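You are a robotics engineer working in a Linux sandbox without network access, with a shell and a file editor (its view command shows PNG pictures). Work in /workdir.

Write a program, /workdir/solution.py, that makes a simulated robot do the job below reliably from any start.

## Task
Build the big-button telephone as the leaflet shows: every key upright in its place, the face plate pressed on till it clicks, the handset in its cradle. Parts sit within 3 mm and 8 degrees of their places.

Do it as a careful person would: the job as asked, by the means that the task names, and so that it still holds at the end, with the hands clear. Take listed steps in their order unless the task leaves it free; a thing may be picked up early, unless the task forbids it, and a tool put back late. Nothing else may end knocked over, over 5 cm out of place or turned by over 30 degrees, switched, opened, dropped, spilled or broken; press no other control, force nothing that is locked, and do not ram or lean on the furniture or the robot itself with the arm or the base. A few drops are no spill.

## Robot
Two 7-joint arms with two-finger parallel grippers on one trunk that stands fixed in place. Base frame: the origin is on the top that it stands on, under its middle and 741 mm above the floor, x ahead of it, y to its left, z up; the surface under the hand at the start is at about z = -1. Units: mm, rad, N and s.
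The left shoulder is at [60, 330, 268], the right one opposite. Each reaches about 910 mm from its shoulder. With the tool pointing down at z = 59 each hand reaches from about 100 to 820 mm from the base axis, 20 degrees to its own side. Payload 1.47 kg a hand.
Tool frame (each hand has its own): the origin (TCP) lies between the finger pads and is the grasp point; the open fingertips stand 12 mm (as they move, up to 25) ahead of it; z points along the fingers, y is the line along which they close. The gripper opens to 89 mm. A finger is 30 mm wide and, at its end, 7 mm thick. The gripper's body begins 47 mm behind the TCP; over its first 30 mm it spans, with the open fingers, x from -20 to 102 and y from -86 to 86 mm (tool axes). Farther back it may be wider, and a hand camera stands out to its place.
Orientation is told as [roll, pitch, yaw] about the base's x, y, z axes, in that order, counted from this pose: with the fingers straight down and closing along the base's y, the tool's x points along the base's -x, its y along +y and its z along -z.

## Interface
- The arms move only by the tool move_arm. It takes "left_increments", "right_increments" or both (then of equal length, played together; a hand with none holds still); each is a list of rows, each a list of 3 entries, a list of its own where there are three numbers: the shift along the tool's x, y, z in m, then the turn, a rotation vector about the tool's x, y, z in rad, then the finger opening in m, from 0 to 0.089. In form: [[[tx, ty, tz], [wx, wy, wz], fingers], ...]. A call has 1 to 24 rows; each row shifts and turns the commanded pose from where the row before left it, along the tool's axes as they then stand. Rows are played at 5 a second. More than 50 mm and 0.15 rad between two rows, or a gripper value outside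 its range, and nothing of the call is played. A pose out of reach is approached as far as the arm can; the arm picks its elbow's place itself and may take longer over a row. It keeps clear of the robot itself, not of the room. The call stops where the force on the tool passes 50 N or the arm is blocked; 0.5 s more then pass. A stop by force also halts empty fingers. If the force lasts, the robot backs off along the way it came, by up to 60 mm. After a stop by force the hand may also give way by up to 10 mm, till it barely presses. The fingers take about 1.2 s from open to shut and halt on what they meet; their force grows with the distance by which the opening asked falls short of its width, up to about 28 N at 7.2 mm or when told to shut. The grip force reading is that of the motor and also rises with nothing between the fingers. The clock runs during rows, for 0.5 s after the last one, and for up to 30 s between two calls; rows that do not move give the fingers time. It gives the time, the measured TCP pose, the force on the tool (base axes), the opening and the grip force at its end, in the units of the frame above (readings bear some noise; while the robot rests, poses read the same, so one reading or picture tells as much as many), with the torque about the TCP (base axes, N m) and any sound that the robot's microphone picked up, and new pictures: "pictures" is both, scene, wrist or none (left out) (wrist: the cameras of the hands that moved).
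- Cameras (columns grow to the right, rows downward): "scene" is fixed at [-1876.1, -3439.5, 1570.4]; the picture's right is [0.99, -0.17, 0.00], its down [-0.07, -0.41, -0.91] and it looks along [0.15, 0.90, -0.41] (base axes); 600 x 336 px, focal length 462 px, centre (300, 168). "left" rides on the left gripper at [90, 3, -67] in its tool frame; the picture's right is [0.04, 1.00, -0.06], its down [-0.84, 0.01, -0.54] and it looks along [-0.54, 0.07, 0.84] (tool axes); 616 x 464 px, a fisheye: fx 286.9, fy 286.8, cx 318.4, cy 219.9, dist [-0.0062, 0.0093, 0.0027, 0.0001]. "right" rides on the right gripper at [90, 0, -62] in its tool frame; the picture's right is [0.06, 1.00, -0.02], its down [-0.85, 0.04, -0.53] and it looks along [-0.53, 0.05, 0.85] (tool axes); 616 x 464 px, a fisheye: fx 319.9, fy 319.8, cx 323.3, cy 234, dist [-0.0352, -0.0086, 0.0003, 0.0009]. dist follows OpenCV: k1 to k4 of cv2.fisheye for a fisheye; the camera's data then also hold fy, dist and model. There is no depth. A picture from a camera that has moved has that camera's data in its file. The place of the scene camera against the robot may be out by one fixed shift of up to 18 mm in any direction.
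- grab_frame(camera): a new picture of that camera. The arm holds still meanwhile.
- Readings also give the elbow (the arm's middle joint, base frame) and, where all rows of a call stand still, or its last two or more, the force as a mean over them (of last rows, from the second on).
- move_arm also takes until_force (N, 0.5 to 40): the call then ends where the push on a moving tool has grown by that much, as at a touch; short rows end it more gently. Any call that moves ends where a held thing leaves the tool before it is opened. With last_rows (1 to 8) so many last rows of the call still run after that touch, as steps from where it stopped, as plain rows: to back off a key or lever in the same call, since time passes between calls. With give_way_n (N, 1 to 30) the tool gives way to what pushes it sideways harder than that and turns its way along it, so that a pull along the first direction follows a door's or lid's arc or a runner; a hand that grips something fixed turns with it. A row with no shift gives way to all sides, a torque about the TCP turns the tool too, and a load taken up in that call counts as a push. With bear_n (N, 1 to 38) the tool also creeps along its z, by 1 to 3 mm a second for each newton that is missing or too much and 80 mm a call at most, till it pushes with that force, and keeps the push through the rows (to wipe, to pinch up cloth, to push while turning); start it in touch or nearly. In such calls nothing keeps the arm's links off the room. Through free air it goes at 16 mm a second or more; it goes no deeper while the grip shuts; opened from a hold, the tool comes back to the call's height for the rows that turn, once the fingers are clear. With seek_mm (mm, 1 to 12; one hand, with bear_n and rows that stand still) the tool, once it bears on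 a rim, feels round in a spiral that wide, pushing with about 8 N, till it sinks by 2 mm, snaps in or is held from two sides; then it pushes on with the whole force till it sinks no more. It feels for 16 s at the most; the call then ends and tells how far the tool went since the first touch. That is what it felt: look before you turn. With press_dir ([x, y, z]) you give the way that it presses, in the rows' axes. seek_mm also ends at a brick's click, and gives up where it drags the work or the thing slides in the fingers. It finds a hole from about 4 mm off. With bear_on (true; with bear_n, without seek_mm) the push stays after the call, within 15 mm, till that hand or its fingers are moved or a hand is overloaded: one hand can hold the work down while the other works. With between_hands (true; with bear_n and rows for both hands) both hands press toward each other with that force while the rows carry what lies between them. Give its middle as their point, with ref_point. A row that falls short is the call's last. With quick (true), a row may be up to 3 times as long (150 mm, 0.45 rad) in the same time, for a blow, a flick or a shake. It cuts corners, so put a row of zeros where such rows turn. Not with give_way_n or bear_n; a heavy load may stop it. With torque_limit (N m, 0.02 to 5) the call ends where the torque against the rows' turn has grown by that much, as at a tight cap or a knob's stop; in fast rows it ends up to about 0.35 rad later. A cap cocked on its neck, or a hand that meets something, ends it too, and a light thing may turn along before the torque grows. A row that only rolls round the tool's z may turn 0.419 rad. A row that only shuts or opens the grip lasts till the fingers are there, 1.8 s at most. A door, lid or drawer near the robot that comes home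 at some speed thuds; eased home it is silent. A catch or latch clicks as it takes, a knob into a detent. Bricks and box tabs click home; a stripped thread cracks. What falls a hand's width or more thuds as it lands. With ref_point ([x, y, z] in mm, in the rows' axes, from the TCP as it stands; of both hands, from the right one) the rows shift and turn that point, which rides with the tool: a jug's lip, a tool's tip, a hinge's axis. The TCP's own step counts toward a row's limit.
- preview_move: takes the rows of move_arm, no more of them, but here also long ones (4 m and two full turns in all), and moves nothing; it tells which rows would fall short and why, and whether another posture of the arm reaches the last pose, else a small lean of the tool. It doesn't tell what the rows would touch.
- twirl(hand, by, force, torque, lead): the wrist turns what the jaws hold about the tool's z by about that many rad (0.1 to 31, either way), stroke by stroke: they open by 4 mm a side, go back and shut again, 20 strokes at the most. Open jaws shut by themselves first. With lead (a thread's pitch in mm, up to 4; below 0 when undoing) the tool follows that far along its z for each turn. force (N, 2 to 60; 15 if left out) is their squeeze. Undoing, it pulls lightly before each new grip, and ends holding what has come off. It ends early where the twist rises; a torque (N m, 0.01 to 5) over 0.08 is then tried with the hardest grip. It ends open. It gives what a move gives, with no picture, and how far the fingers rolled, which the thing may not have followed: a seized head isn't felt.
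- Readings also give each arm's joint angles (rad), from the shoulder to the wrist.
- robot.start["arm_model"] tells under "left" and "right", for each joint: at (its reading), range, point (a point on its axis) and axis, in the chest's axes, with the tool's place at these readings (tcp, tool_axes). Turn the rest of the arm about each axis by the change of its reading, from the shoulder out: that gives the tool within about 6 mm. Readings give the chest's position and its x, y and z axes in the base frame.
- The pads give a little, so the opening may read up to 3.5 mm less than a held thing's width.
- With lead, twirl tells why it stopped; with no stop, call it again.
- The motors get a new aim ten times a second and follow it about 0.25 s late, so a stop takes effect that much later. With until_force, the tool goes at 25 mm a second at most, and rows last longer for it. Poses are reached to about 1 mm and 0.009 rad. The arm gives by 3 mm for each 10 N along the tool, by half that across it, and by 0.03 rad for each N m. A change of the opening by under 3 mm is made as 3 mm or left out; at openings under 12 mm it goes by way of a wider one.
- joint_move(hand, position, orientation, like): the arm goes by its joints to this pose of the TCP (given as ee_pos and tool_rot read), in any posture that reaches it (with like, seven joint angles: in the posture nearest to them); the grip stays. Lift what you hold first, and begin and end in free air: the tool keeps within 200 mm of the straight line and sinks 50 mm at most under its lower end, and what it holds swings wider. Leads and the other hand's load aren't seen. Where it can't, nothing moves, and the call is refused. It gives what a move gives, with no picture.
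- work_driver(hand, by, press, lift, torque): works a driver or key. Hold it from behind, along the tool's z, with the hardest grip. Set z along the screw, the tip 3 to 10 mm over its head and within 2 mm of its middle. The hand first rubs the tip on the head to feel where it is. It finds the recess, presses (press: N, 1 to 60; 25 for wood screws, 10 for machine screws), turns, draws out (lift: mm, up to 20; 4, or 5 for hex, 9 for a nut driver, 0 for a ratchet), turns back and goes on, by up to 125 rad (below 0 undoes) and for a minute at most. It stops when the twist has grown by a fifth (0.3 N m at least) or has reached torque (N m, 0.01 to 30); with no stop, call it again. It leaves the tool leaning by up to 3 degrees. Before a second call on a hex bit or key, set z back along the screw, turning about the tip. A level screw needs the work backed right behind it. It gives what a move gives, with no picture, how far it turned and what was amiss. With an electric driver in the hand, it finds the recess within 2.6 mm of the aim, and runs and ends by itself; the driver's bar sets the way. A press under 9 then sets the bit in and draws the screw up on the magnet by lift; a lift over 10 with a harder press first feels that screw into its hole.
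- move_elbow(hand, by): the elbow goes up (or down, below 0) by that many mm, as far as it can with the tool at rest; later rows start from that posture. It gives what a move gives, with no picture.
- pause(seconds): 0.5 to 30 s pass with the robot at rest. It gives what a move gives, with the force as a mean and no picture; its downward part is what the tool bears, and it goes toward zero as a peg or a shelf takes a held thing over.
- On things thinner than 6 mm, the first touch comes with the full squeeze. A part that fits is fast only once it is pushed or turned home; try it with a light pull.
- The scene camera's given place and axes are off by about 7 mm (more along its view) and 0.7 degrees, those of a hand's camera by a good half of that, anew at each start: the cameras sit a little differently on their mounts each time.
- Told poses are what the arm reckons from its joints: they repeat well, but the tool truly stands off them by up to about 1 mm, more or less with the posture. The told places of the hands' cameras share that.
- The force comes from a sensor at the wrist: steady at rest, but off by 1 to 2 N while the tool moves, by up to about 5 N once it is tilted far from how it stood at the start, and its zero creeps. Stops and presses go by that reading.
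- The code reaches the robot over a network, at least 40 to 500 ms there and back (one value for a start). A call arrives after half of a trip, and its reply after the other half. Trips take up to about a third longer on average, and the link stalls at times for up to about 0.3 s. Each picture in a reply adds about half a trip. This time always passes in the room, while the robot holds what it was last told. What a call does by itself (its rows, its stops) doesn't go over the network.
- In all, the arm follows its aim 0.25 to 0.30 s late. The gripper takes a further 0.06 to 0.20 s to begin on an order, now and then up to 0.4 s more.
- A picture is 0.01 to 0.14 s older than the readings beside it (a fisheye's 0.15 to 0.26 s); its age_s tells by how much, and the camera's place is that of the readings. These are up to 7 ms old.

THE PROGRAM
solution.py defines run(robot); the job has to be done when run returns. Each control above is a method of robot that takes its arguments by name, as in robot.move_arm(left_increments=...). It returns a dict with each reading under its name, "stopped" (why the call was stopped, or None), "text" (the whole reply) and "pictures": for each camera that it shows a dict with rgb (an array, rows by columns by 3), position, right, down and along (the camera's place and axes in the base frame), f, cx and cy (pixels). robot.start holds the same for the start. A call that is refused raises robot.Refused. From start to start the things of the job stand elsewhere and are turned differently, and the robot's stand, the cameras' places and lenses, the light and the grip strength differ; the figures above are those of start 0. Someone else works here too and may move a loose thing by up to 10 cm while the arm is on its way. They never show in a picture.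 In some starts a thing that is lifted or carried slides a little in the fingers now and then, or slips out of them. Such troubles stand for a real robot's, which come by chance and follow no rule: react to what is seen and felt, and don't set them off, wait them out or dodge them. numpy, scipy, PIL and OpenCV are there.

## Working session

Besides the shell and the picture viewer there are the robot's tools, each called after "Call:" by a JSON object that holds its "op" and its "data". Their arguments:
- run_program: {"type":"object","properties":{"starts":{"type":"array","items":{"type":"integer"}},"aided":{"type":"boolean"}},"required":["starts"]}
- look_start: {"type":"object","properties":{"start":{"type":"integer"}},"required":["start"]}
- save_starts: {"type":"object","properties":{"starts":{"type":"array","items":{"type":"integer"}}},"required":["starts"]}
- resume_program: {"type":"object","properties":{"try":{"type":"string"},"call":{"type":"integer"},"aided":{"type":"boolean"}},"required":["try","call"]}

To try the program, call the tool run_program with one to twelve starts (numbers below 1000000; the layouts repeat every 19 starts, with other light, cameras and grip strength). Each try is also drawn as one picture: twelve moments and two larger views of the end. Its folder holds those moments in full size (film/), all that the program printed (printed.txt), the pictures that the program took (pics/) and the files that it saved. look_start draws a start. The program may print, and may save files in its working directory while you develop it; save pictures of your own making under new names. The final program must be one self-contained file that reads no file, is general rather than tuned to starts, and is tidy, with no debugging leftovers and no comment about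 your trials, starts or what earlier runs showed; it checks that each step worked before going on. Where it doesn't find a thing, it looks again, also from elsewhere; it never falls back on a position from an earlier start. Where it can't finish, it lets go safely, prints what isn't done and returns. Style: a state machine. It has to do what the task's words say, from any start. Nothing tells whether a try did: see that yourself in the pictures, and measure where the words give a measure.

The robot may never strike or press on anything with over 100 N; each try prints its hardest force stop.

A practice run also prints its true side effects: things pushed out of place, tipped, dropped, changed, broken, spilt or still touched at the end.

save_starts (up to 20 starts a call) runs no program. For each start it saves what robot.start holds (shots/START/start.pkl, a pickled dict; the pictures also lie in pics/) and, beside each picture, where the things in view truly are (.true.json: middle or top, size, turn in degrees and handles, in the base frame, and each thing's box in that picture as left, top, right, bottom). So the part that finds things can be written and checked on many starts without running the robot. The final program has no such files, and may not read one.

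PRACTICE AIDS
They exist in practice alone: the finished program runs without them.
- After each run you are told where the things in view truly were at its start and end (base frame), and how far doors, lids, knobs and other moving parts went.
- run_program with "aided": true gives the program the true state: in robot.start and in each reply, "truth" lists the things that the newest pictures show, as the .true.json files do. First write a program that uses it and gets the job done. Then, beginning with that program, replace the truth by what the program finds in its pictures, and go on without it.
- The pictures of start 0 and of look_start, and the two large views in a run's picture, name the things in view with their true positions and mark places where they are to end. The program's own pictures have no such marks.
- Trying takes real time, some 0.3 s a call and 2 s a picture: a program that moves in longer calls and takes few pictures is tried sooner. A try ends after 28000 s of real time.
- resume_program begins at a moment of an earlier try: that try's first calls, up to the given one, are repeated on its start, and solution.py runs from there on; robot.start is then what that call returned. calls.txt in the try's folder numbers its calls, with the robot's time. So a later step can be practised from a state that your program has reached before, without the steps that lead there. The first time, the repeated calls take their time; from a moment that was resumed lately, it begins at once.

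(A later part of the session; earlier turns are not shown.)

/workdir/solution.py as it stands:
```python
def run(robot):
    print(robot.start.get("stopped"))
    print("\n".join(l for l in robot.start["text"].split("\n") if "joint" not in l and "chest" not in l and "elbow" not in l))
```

```bash
cd /workdir && ls && wc -l src/* && cat dev/build.sh
```

```text
__pycache__
dev
pics
runs
shots
solution.py
src
start0
view
   150 src/10_geometry.py
   211 src/20_arm.py
   214 src/30_vision.py
    82 src/40_housing.py
   423 src/45_parts.py
    98 src/47_tumbled.py
   196 src/50_bench.py
   235 src/60_pilot.py
   540 src/70_machine.py
  2149 total
#!/bin/bash
# usage: build.sh final | dev [extra files]
cd /workdir
mode=$1; shift
if [ "$mode" = final ]; then
  cat src/*.py | grep -v '# DEV$' > solution.py
else
  cat src/*.py dev/trace.py "$@" > solution.py
fi
python3 -m py_compile solution.py && wc -l solution.py
```

```bash
cd /workdir && cat src/70_machine.py
```

```text
# --------------------------------------------------------------------------- the state machine

class State(enum.Enum):
    SURVEY = "survey"
    CHOOSE = "choose"
    SEARCH = "search"
    INSPECT = "inspect"
    LOCATE = "locate"
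    PICK = "pick"
    ALIGN = "align"
    INSERT = "insert"
    PRESS = "press"
    CHECK = "check"
    SET_ASIDE = "set_aside"
    REGROUP = "regroup"
    WITHDRAW = "withdraw"
    DONE = "done"


class Builder:
    """Each state is a method that does one step and gives the state that follows."""

    MOST_SETBACKS, MOST_STEPS = 14, 120
    LOOKOUTS = [(270, -90), (430, -60), (430, -310), (260, -320), (120, -150), (120, 130), (430, 180), (270, 400),
                (430, 430), (20, -170), (20, 170), (200, -480)]
    NUDGES = sorted(itertools.product((0.0, 1.4, -1.4), repeat=2), key=norm)

    def __init__(self, robot):
        self.robot = robot
        self.arms = [Arm(robot, "left"), Arm(robot, "right")]
        self.bench = Bench(self.arms)
        self.planner = Planner(self.bench)
        self.arm = self.arms[1]
        self.part = self.grasp = self.close_up = self.target = self.last_seen = self.suspect = None
        self.holding = self.housing_in_doubt = False
        self.deck_heights = {}
        self.setbacks, self.steps, self.visits = (collections.Counter() for _ in range(3))

    def run(self, state=State.SURVEY):
        while state is not State.DONE:
            state = trace_state(self, state)  # DEV
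            if state is State.DONE: break  # DEV
            self.steps[self.part] += 1
            if self.steps[self.part] > self.MOST_STEPS:
                state = State.WITHDRAW
            try:
                state = getattr(self, state.value)()
            except (Setback, self.robot.Refused) as setback:
                state = self.recover(state, setback)

    def recover(self, state, setback):
        print(f"{self.part.name if self.part else 'housing'}, {state.value}: {setback}")
        self.setbacks[self.part] += 1
        if self.holding and self.arm.width < self.grasp.width / 2:
            self.holding = False
            self.part.forget()
        elif self.grasp:
            self.part.failed_grasps.append(self.grasp)
        if isinstance(setback, Missing):
            self.part.misses.append(self.last_seen)
            self.part.forget()
        if state is State.WITHDRAW:
            return State.DONE
        if self.setbacks[self.part] > self.MOST_SETBACKS + self.holding:
            return State.WITHDRAW
        if self.holding:
            return State.ALIGN if state is State.INSERT and self.setbacks[self.part] % 2 else State.SET_ASIDE
        return State.SURVEY if self.part is None else State.INSPECT if state is State.REGROUP else State.REGROUP

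    @property
    def heard_click(self):
        """Tells whether there was a click since work on the present part began."""
        return any(arm.clicked for arm in self.arms)

    # ----- moves that the states share

    def travel(self, *targets, **options):
        """Takes the working hand to the first of the targets that there is a way to. Tells whether there was one."""
        opening = max(self.arm.opening, options.get("opening", 0))
        points = self.grasp.points() if self.holding else hand_points(round(opening))
        for target in targets:
            poses = self.planner.route(self.arm, target, points)
            if poses:
                self.follow(poses, **options)
                return True
        return bool(targets) and self.back_out(points) and self.travel(*targets, **options)

    def back_out(self, points):
        """If the hand is cornered, takes it back along the way it came, and tells so."""
        arm, way = self.arm, []
        if not arm.trail or self.planner.route(arm, arm.parking, points):
            return False
        while arm.trail and norm(arm.trail[-1].p[:2] - OPEN_MIDDLE) > 80:
            way.append(self.planner.aloft(arm.trail.pop(), points, CRUISE_HEIGHT - 14))
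        self.follow(arm.line(*(pose for pose in way if self.planner.is_free(arm, pose, points, 2.0))))
        trace("backed out", len(way))  # DEV
        arm.trail.clear()
        return True

    def follow(self, poses, **options):
        """Plays poses that lie in free air."""
        stopped = self.arm.play(poses, **options)
        if self.holding:
            self.last_seen = self.arm.pose(self.grasp.held.p)
        if stopped:
            raise Setback(stopped)
        self.arm.trust_readings()
        self.arm.trail.extend(poses)

    def park(self):
        if not self.travel(self.arm.parking, self.arm.parking.moved((-40, 0, 0))):
            raise Setback("no way to park the hand")

    def use(self, arm):
        """Changes hands; each goes by the heights that it has felt. The idle arm turns its shoulder's bulge away."""
        if arm is not self.arm:
            self.park()
            self.arm.swivel(TUCKED_SWIVEL)
            self.arm = arm
            if arm in self.deck_heights:
                self.bench.housing.pose = self.bench.housing.pose.at_height(self.deck_heights[arm])
        if arm.tucked:
            arm.swivel(0.0)

    def look_from(self, arm, poses, opening=WIDE_OPEN):
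        """A view from the first of these tool poses that the arm gets to, or None."""
        poses = list(poses)
        if poses:
            self.use(arm)
        return arm.look() if self.travel(*poses, opening=opening, picture=True) else None

    def look_at(self, spot, *offsets, arms=None):
        """A view of a spot from the first of these offsets that a hand's camera gets to, or None."""
        for arm in arms or sorted(self.arms, key=lambda arm: -arm.outward * spot[1] - 150 * (arm is self.arm)):
            view = self.look_from(arm, sum((self.planner.sights(arm, spot, spot + offset) for offset in offsets), []))
            if view:
                return view
        return None

    def refit_housing(self, view, part_pose):
        """The housing has some play in its brackets. Tells False if a view that should show it does not."""
        housing, blocks = self.bench.housing, self.bench.seated_blocks() + self.part.blocks(part_pose)
        if np.sum(housing.edges_in(view, blocks)[:, 2] >= 0) < 40:
            trace("refit hidden")  # DEV
            return True
        before = housing.pose
        share = housing.refit([view], (2, 2, 0.5, 0.02, 1e-5), (8, 4, 2, 2), blocks=blocks, least_share=0.5)
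        trace("refit %.2f" % share, housing.pose, housing.pose.p - before.p, len(housing.edges_in(view, blocks)))  # DEV
        housing.pose, self.housing_in_doubt = housing.pose.at_height(before.p[2]), share < 0.5
        return not self.housing_in_doubt

    def feel_deck(self):
        """Touches the housing's deck, to make the heights that the camera tells agree with the fingertips."""
        arm, housing = self.arm, self.bench.housing
        spot = housing.spot(Housing.BARE_SPOT).raised(tip_length(0.0))
        poses = [spot @ Pose(R=tool_axes(yaw)) for yaw in (np.pi / 2, -np.pi / 2)]
        poses.sort(key=lambda pose: abs(arm.twist(pose)))
        if not self.travel(*(pose.raised(14) for pose in poses), opening=0.0, settle=3):
            raise Setback("no way to the housing's deck")
        arm.go(arm.aim.raised(-24), step=3.0, until_force=3.0)
        arm.play([], settle=2, bear_n=5.0)
        error = (arm.pose.p[2] - spot.p[2]) * UP
        trace("deck felt", error[2])  # DEV
        self.follow(arm.line(arm.aim.raised(15)))
        if norm(error) > 4:
            raise Setback("the deck is not felt where it was seen")
        housing.pose = housing.pose.moved(error)
        self.deck_heights[arm] = housing.pose.p[2]
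        arm.mount_error = arm.mount_error.moved(error @ (arm.pose @ arm.camera_in_tool).R)

    # ----- states

    def survey(self):
        """Finds the housing and the leaflet, learns how each camera sits, and notes the parts in view."""
        bench, stances, overviews, scales = self.bench, self.planner.stances, [], []
        for arm in self.arms:
            side, shift = arm.outward, 40 * spin(2.4 * self.setbacks[None])[0] * min(self.setbacks[None], 2)
            view = self.look_from(arm, stances(arm, shift + (290.0, 40 + 150 * side, 400.0), (0.2 * side, 0.25)))
            housing = view and Housing.find(view)
            if not housing:
                raise Setback("the housing does not show")
            bench.housing, views = housing, [view]
            for yaw, lean, back, height in ((0.0, 0.5, 0, 150), (1.4, -0.2, 110, 130), (2.8, 0.15, 60, 140)):
                eye = housing.pose.p + spin(side * yaw) @ (-back, 0, height)
                views.append(self.look_from(arm, stances(arm, eye, (side * yaw, lean), (side * (yaw + 0.3), lean))))
            share = housing.refit(list(filter(None, views)), (10, 10, 10, 0.05, 0.05), (30, 20, 12, 8, 4, 2, 2),
                                  mount_leeway=(4, 0.01), least_share=0.55)
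            trace("CAL %.2f" % share, housing.pose, "%.4f" % housing.scale, arm.mount_error.p, turn_vector(arm.mount_error.R) * 100)  # DEV
            if share < 0.55 or not all(views):
                raise Setback("the views of the housing do not agree")
            self.feel_deck()
            overviews.append(view)
            scales.append(housing.scale)
        attitudes = [(housing.pose.yaw + yaw, -0.45) for yaw in (np.pi / 2, 1.3)]
        view = self.look_from(arm, stances(arm, housing.pose((0, 10, 320)), *attitudes))
        if not view:
            raise Setback("no view of the leaflet")
        bench.leaflet, bench.overviews = Leaflet.find(view, housing), overviews
        bench.fixtures.append(bench.leaflet)
        housing.scale = np.mean(scales)
        bench.lay_out()
        for view in overviews[::-1]:
            unseen = [part for part in bench.parts if not part.pose and part not in bench.keys]
            bench.notice(view, unseen, housing.floor)
        return State.CHOOSE

    def choose(self):
        for arm in self.arms:
            arm.clicked = False
        self.part = next((part for part in self.bench.parts if not part.seated), None)
        self.grasp = self.last_seen = None
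        return State.INSPECT if self.part else State.WITHDRAW

    def search(self):
        """Looks for the part where it was last seen, then from the lookouts all over the table."""
        bench, part, housing = self.bench, self.part, self.bench.housing
        spots = sorted(self.LOOKOUTS, key=lambda spot: self.visits[spot])
        if self.last_seen is not None:
            spots = [tuple(self.last_seen[:2])] + sorted(spots, key=lambda spot: norm(self.last_seen[:2] - spot))
        views = []
        for spot in spots:
            view = self.look_at(np.r_[spot, housing.floor] + 30 * spin(2.4 * self.visits[spot])[0], 225 * UP)
            self.visits[spot] += 1
            if not view:
                continue
            views.append(view)
            bench.notice(view, [other for other in bench.parts if not (other.pose or other.seated)], housing.floor)
            for level in bench.levels(view, part):
                if not part.pose:
                    bench.notice(view, [part], level, TILTS)
            if bench.may_be_seated(view, part):
                part.pose = bench.seat(part)
                return State.PRESS
            if part.pose:
                return State.INSPECT
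            self.suspect = bench.dark_patch(view, part, spot) if part.handled and part in bench.keys else None
            if self.suspect is not None:
                return State.LOCATE
        if part.ROLLS:
            bench.notice_overturned(views, part)
            if part.pose:
                return State.INSPECT
        self.setbacks[part] += 2
        part.least_certainty, part.misses = part.least_certainty - 0.06, []
        raise Setback("not found")

    def inspect(self):
        """Looks at the part from close by, with the hand turned as it will take it."""
        part, bench = self.part, self.bench
        if not part.pose:
            return State.SEARCH
        self.last_seen = self.suspect = part.pose(part.size * UP / 2)
        if bench.lies_awry(part):
            return State.LOCATE
        inward, expected = np.r_[OPEN_MIDDLE - part.pose.p[:2], 0.0], part.pose
        offsets = [(170 + part.size.max() / 4) * UP + share * inward for share in (0.0, 0.2, 0.4)]
        for grasp in itertools.islice(self.planner.grasps(part, self.arms, self.arm), 8):
            self.grasp, viewpoints = grasp, () if grasp.rough else self.planner.viewpoints(grasp)
            self.close_up = (self.look_from(grasp.arm, viewpoints, grasp.opening)
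                             or self.look_at(expected.p, *offsets, arms=[grasp.arm]))
            if self.close_up:
                break
        else:
            part.forget()
            raise Setback("out of reach")
        part.forget()
        bench.notice(self.close_up, bench.keys, expected.p[2] if part in bench.keys else bench.housing.floor)
        if part not in bench.keys:
            pose, share = part.settle(expected, self.close_up)
            share -= part.colour_misfit(self.close_up, pose)
            trace("inspect %.2f" % share, pose)  # DEV
            if share > min(0.7, part.least_certainty):
                bench.note(part, part.right_way_round(self.close_up, pose), share)
        if not part.pose:
            raise Missing("not where it was")
        if bench.wants_press(part):
            return State.PRESS
        return State.INSPECT if norm(part.pose.p - expected.p) > 30 or bench.lies_awry(part) else State.PICK

    def locate(self):
        """Finds out how a key lies that has dropped; it may be on its side or on its face."""
        part, bench = self.part, self.bench
        spot = np.r_[self.suspect[:2], bench.housing.pose.p[2]]
        offsets = [spin(swerve) @ offset for offset in ((100, 0, 148), (90, 0, 210)) for swerve in (0.0, 0.7, -0.7)]
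        views = list(filter(None, [self.look_at(spot, *offsets @ spin(side)) for side in (2.1, 0.0, -2.1)]))
        for view in views[:1]:
            bench.notice(view, bench.keys, bench.housing.floor)
        part.pose = bench.find_tumbled(views, part, spot) if len(views) > 1 else None
        if not part.pose:
            part.misses.append(spot)
            return State.SEARCH
        if bench.wants_press(part):
            return State.PRESS
        part.tumbled = bench.lies_awry(part)
        return State.PICK if part.tumbled else State.INSPECT

    def pick(self):
        """Measures the part once more from just above it, and takes it."""
        part, arms = self.part, self.arms if self.part.tumbled else [self.arm]
        for grasp in itertools.islice(self.planner.grasps(part, arms, self.arm), 10):
            self.use(grasp.arm)
            arm, tool = grasp.arm, grasp.tool_for(part.pose)
            way = self.planner.route(arm, tool.raised(part.grip_depth + 14), hand_points(grasp.opening))
            if way and arm.can_follow(way + [tool]):
                break
            part.failed_grasps.append(grasp)
        else:
            raise Setback("no way to take it")
        self.grasp = grasp
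        self.follow(way, opening=grasp.opening, settle=3, picture=not part.tumbled)
        if not part.tumbled:
            pose, share = part.measure([self.close_up, arm.look()])
            trace("pick %.2f" % share, pose, trace_error(part, pose))  # DEV
            if share < (0.55 if pose.tilt < MOST_TILT else 0.4):
                raise Missing("it has moved")
            part.pose, tool = pose, grasp.tool_for(pose)
        trace("grasp lean %.2f width %.1f open %d rough %d left %.2f" % (grasp.lean, grasp.width, grasp.opening, grasp.rough, (grasp.resting_tool @ grasp.held).tilt))  # DEV
        self.follow(arm.line(tool.at_height(max(arm.aim.p[2], tool.p[2] + 12))))
        grasp.free_force = arm.force - part.WEIGHT * UP
        if arm.go(tool, step=8.0, until_force=5.0):
            if arm.pose.p[2] - tool.p[2] > part.grip_depth - 3.5:
                raise Setback("the fingers met something")
            arm.go(arm.aim.raised(1.5))
        self.take_up()
        return State.SET_ASIDE if grasp.rough else State.ALIGN

    def take_up(self):
        """Shuts the fingers and lifts. A part that chatters when it is clamped on its rest is lifted as they shut."""
        part, arm, grasp = self.part, self.arm, self.grasp
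        grasp.close_on(part.pose)
        part.handled, part.presses = True, 0
        if part.CHATTERS:
            arm.grip(grasp.width + 3)
            arm.go(arm.aim.raised(6.0), step=1.5, opening=0.0)
        else:
            arm.grip(0.0)
        if abs(arm.width - grasp.width + 0.5) > (0.4 * grasp.width if grasp.rough else 3.0):
            arm.grip(grasp.opening)
            raise Missing("the fingers did not close on it as they should")
        if grasp.rough:
            grasp.width = arm.width
        self.holding, part.misses = True, []
        self.lift()

    def lift(self, height=13):
        """Lifts the held part; out of the housing bit by bit, since jammed there it would take that along."""
        arm, grasp, start = self.arm, self.grasp, self.arm.aim
        careful = self.bench.housing.block(Housing.BODY).distance(start(grasp.held.p)) < 30
        for rise in range(3 if careful else height, height + 1, 2):
            self.follow(arm.line(start.raised(rise), step=7.0))
            if careful and grasp.is_held_back:
                arm.go(start.raised(rise - 3), step=2.0)
                self.let_go(grasp.opening)
                raise Setback("it is caught in the housing")

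    def measure_hold(self, view):
        """Sees how the part sits between the fingers now; it may have slid or swung there."""
        grasp, best = self.grasp, (None, 0.0)
        for held in grasp.slides():
            pose, share = self.part.fit(view.tool @ held, [view], (0.6, 0.3, 2, 0.01, 0.05, 0.01), 6.0, view.tool.R)
            if share > best[1] + 0.05:
                best = view.tool.inverse() @ pose, share
            if share > 0.8:
                break
        held, share = best
        trace("hold %.2f" % share, "d", held.p - grasp.held.p, "deg", np.degrees(turn_vector(held.R @ grasp.held.R.T)), trace_error(self.part, view.tool @ held)) if held else None  # DEV
        if share < 0.55:
            raise Setback("it does not sit in the fingers as it did")
        grasp.held = held

    def align(self):
        """Carries the part over its seat and measures it against the housing there."""
        part, arm, grasp = self.part, self.arm, self.grasp
        for _, yaw in self.planner.placings(grasp, arm.twist_now()):
            above = self.bench.housing.spot(part.SEAT * (1, 1, 0) + part.HOVER) @ Pose(R=spin(yaw))
            if self.travel(grasp.tool_for(above), picture=True):
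                break
        else:
            raise Setback("held so, it cannot be brought to its seat")
        view = arm.look()
        self.measure_hold(view)
        if abs(grasp.lean) > MOST_LEAN:
            return State.SET_ASIDE
        if not self.refit_housing(view, view.tool @ grasp.held):
            raise Setback("the housing is not seen where it was")
        self.target = grasp.tool_for(self.bench.seat(part) @ Pose(R=spin(yaw)))
        return State.INSERT

    def insert(self):
        """Lowers the part into its seat as far as the fingers have room, trying beside the spot if it meets a rim."""
        part, arm, grasp = self.part, self.arm, self.grasp
        entry, fingers, grasp.free_force = part.scale * part.ENTRY, hand_points(round(grasp.width)), arm.force
        neighbours = self.bench.seated_blocks() if part in self.bench.keys else []
        rest = next(height for height in itertools.count(part.RELEASE, 0.25)
                    if clearance(self.target.raised(height)(fingers), neighbours) > 0)
        if entry - rest < 1.2:
            raise Setback("held too deep to go in beside its neighbours")
        for x, y in self.NUDGES:
            target = self.target.moved(self.bench.housing.pose.R @ (x, y, 0.0))
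            if self.lower(target, entry, rest) < max(entry - 2.0, rest + 1.0):
                self.let_go(grasp.width + 3)
                return State.PRESS
            self.lift(5)
        self.lift()
        raise Setback("it does not go in")

    def lower(self, target, entry, rest):
        """Lowers the tool from over `entry` to `rest` above a target, led by chamfers. Gives the height reached."""
        arm = self.arm
        self.follow(arm.line(target.at_height(arm.aim.p[2]), target.raised(entry + 4), step=12.0), settle=1)
        for _ in range(2):
            if arm.correction(target):
                self.follow([arm.correction(target)], settle=1)
        trace("over", (arm.pose @ self.grasp.held).p - (self.target @ self.grasp.held).p, np.degrees(turn_vector(arm.pose.R @ target.R.T)), "entry %.1f rest %.1f" % (entry, rest))  # DEV
        arm.go(arm.aim.at_height(target.p[2] + (rest or -4.0)), step=3.0, until_force=5.0)
        before, height = np.inf, arm.pose.p[2] - target.p[2]
        trace("height %.1f" % height, arm.force)  # DEV
        while max(rest + 1.0, self.part.scale * (self.part.RELEASE + 1.9)) < height < before - 0.25:
            arm.bear(6.0)
            before, height = height, arm.pose.p[2] - target.p[2]
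            trace("height after push %.1f" % height, arm.force, arm.pose.p - self.target.p)  # DEV
        arm.ease()
        return height

    def let_go(self, opening):
        """Opens the fingers and draws them off the part. If one is wedged beside it, it is worked loose on the way."""
        arm, grasp = self.arm, self.grasp
        arm.play([], opening=opening, settle=4, give_way_n=1.5)
        self.holding = self.part.tumbled = False
        self.part.pose = arm.pose @ grasp.held
        start, away = arm.aim, -arm.aim.R[:, 2] if grasp.rough else UP
        for rise in (3, 5, 7, 9):
            self.follow([start.moved(rise * away)])
            if not grasp.is_held_back:
                break
            arm.go(*(arm.aim @ Pose((x, 0.0, 0.0)) for x in (5, -5, 5, -5, 0)), step=3.5)
        self.follow(arm.line(start.moved((self.part.grip_depth + 5) * away), step=8.0))

    def press(self):
        """Pushes the part home with the fingertips, giving way sideways so that it stays straight."""
        part, arm = self.part, self.arm
        spot, opening = part.PRESS
        part.presses += 1
        top = self.bench.seat(part) @ Pose(part.scale * np.array(spot) + tip_length(opening) * UP)
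        homes = [top @ Pose(R=tool_axes(grip[0] + flip)) for grip in part.GRIPS for flip in (0.0, np.pi)]
        home = min(homes, key=lambda pose: abs(arm.twist(pose) - arm.twist_now()))
        above = home.raised(part.scale * part.ENTRY + 4)
        if norm(arm.aim.p[:2] - home.p[:2]) < 8 and norm(turn_vector(arm.aim.R @ home.R.T)) < 0.3:
            self.follow(arm.line(above))
        elif not self.travel(above.raised(12), opening=opening, settle=3):
            raise Setback("no way to press it")
        arm.grip(opening)
        if arm.width > opening + 5:
            arm.grip(arm.width + 4)
            raise Setback("something is between the fingers")
        arm.go(home.raised(-6), step=4.0, until_force=3.0)
        height = self.push_home(home.p[2])
        arm.ease()
        self.follow(arm.line(arm.aim.raised(15)))
        if height < -4:
            raise Missing("the fingers do not meet it")
        if part.CLICKS and not self.heard_click:
            raise Setback("it has not clicked")
        if abs(height) > (3.0 if part.CLICKS else 1.8):
            raise Setback("it is not home")
        return State.CHECK

    def push_home(self, level):
        """Pushes harder step by step till the part rests or clicks. Gives the tool's height over `level`.

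        A part that sticks with some way to go is not forced, as it would shoot home with a blow.
        """
        part, arm = self.part, self.arm
        height = arm.pose.p[2] - level
        heights = [height]  # DEV
        for force in (10.0, 18.0, 26.0, 33.0, 38.0):
            if height < -4 or (force > 10 and height > part.ENTRY - 1.5) or (force > 26 and height > 2.8):
                break
            nearly_home = height < 0.8 and not part.CLICKS
            arm.bear(force - 4 * nearly_home)
            before, height = height, arm.pose.p[2] - level
            heights.append(height)  # DEV
            if self.heard_click if part.CLICKS else height < 1.2 and before - height < 0.6:
                break
        trace("press", np.round(heights, 1), arm.force, arm.clicked)  # DEV
        return height

    def check(self):
        """Sees whether the part sits in its place, with a second look from elsewhere if in doubt."""
        part, bench = self.part, self.bench
        self.follow(self.arm.line(self.arm.aim.at_height(bench.housing.pose.p[2] + 75)), opening=60.0, picture=True)
        for look in (self.arm.look, lambda: self.look_at(bench.seat(part).p, 165 * UP)):
            view = look()
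            if view and self.refit_housing(view, bench.seat(part)) and bench.shows_seated(view, part):
                part.seated = True
                return State.CHOOSE
        raise Setback("it is not seen in its place")

    def set_aside(self):
        """Puts the part down on a free spot of the mat, as upright as the hand can turn it, to take it anew."""
        part, arm, grasp = self.part, self.arm, self.grasp
        for tool in itertools.islice(self.planner.resting_places(grasp), 6):
            if self.travel(tool.raised(22)):
                grasp.free_force = arm.force
                arm.go(tool.raised(-12), step=4.0, until_force=3.0)
                self.let_go(grasp.width + 16)
                if part.pose.tilt < 0.7:
                    upright = Pose(part.pose.p, spin(part.pose.yaw))
                    part.pose = upright.at_height(self.bench.housing.floor + part.LIES_AT)
                return State.REGROUP
        raise Setback("no free spot to put it down")

    def regroup(self):
        """Gets ready for another attempt: eases the arm's posture and, if need be, finds the housing anew."""
        if self.arm.elbow_swing > 0.8:
            self.park()
            self.arm.swivel(0.0)
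        view = self.housing_in_doubt and self.look_at(self.bench.housing.pose.p, 280 * UP)
        if view:
            self.bench.find_housing_again(view)
        return State.INSPECT

    def withdraw(self):
        """Tells what is left undone, puts down what the hand still holds, and takes the hand away."""
        for part in self.bench.parts:
            if not part.seated:
                print(f"Not done: the {part.name} is not in its place.")
        if not self.bench.parts:
            print("Not done: the housing could not be measured, so nothing is built.")
        if self.holding:
            self.arm.go(self.arm.aim.at_height(self.bench.housing.floor), step=5.0, until_force=3.0)
            self.let_go(self.grasp.opening)
        self.park()
        return State.DONE


def run(robot):
    Builder(robot).run()
```

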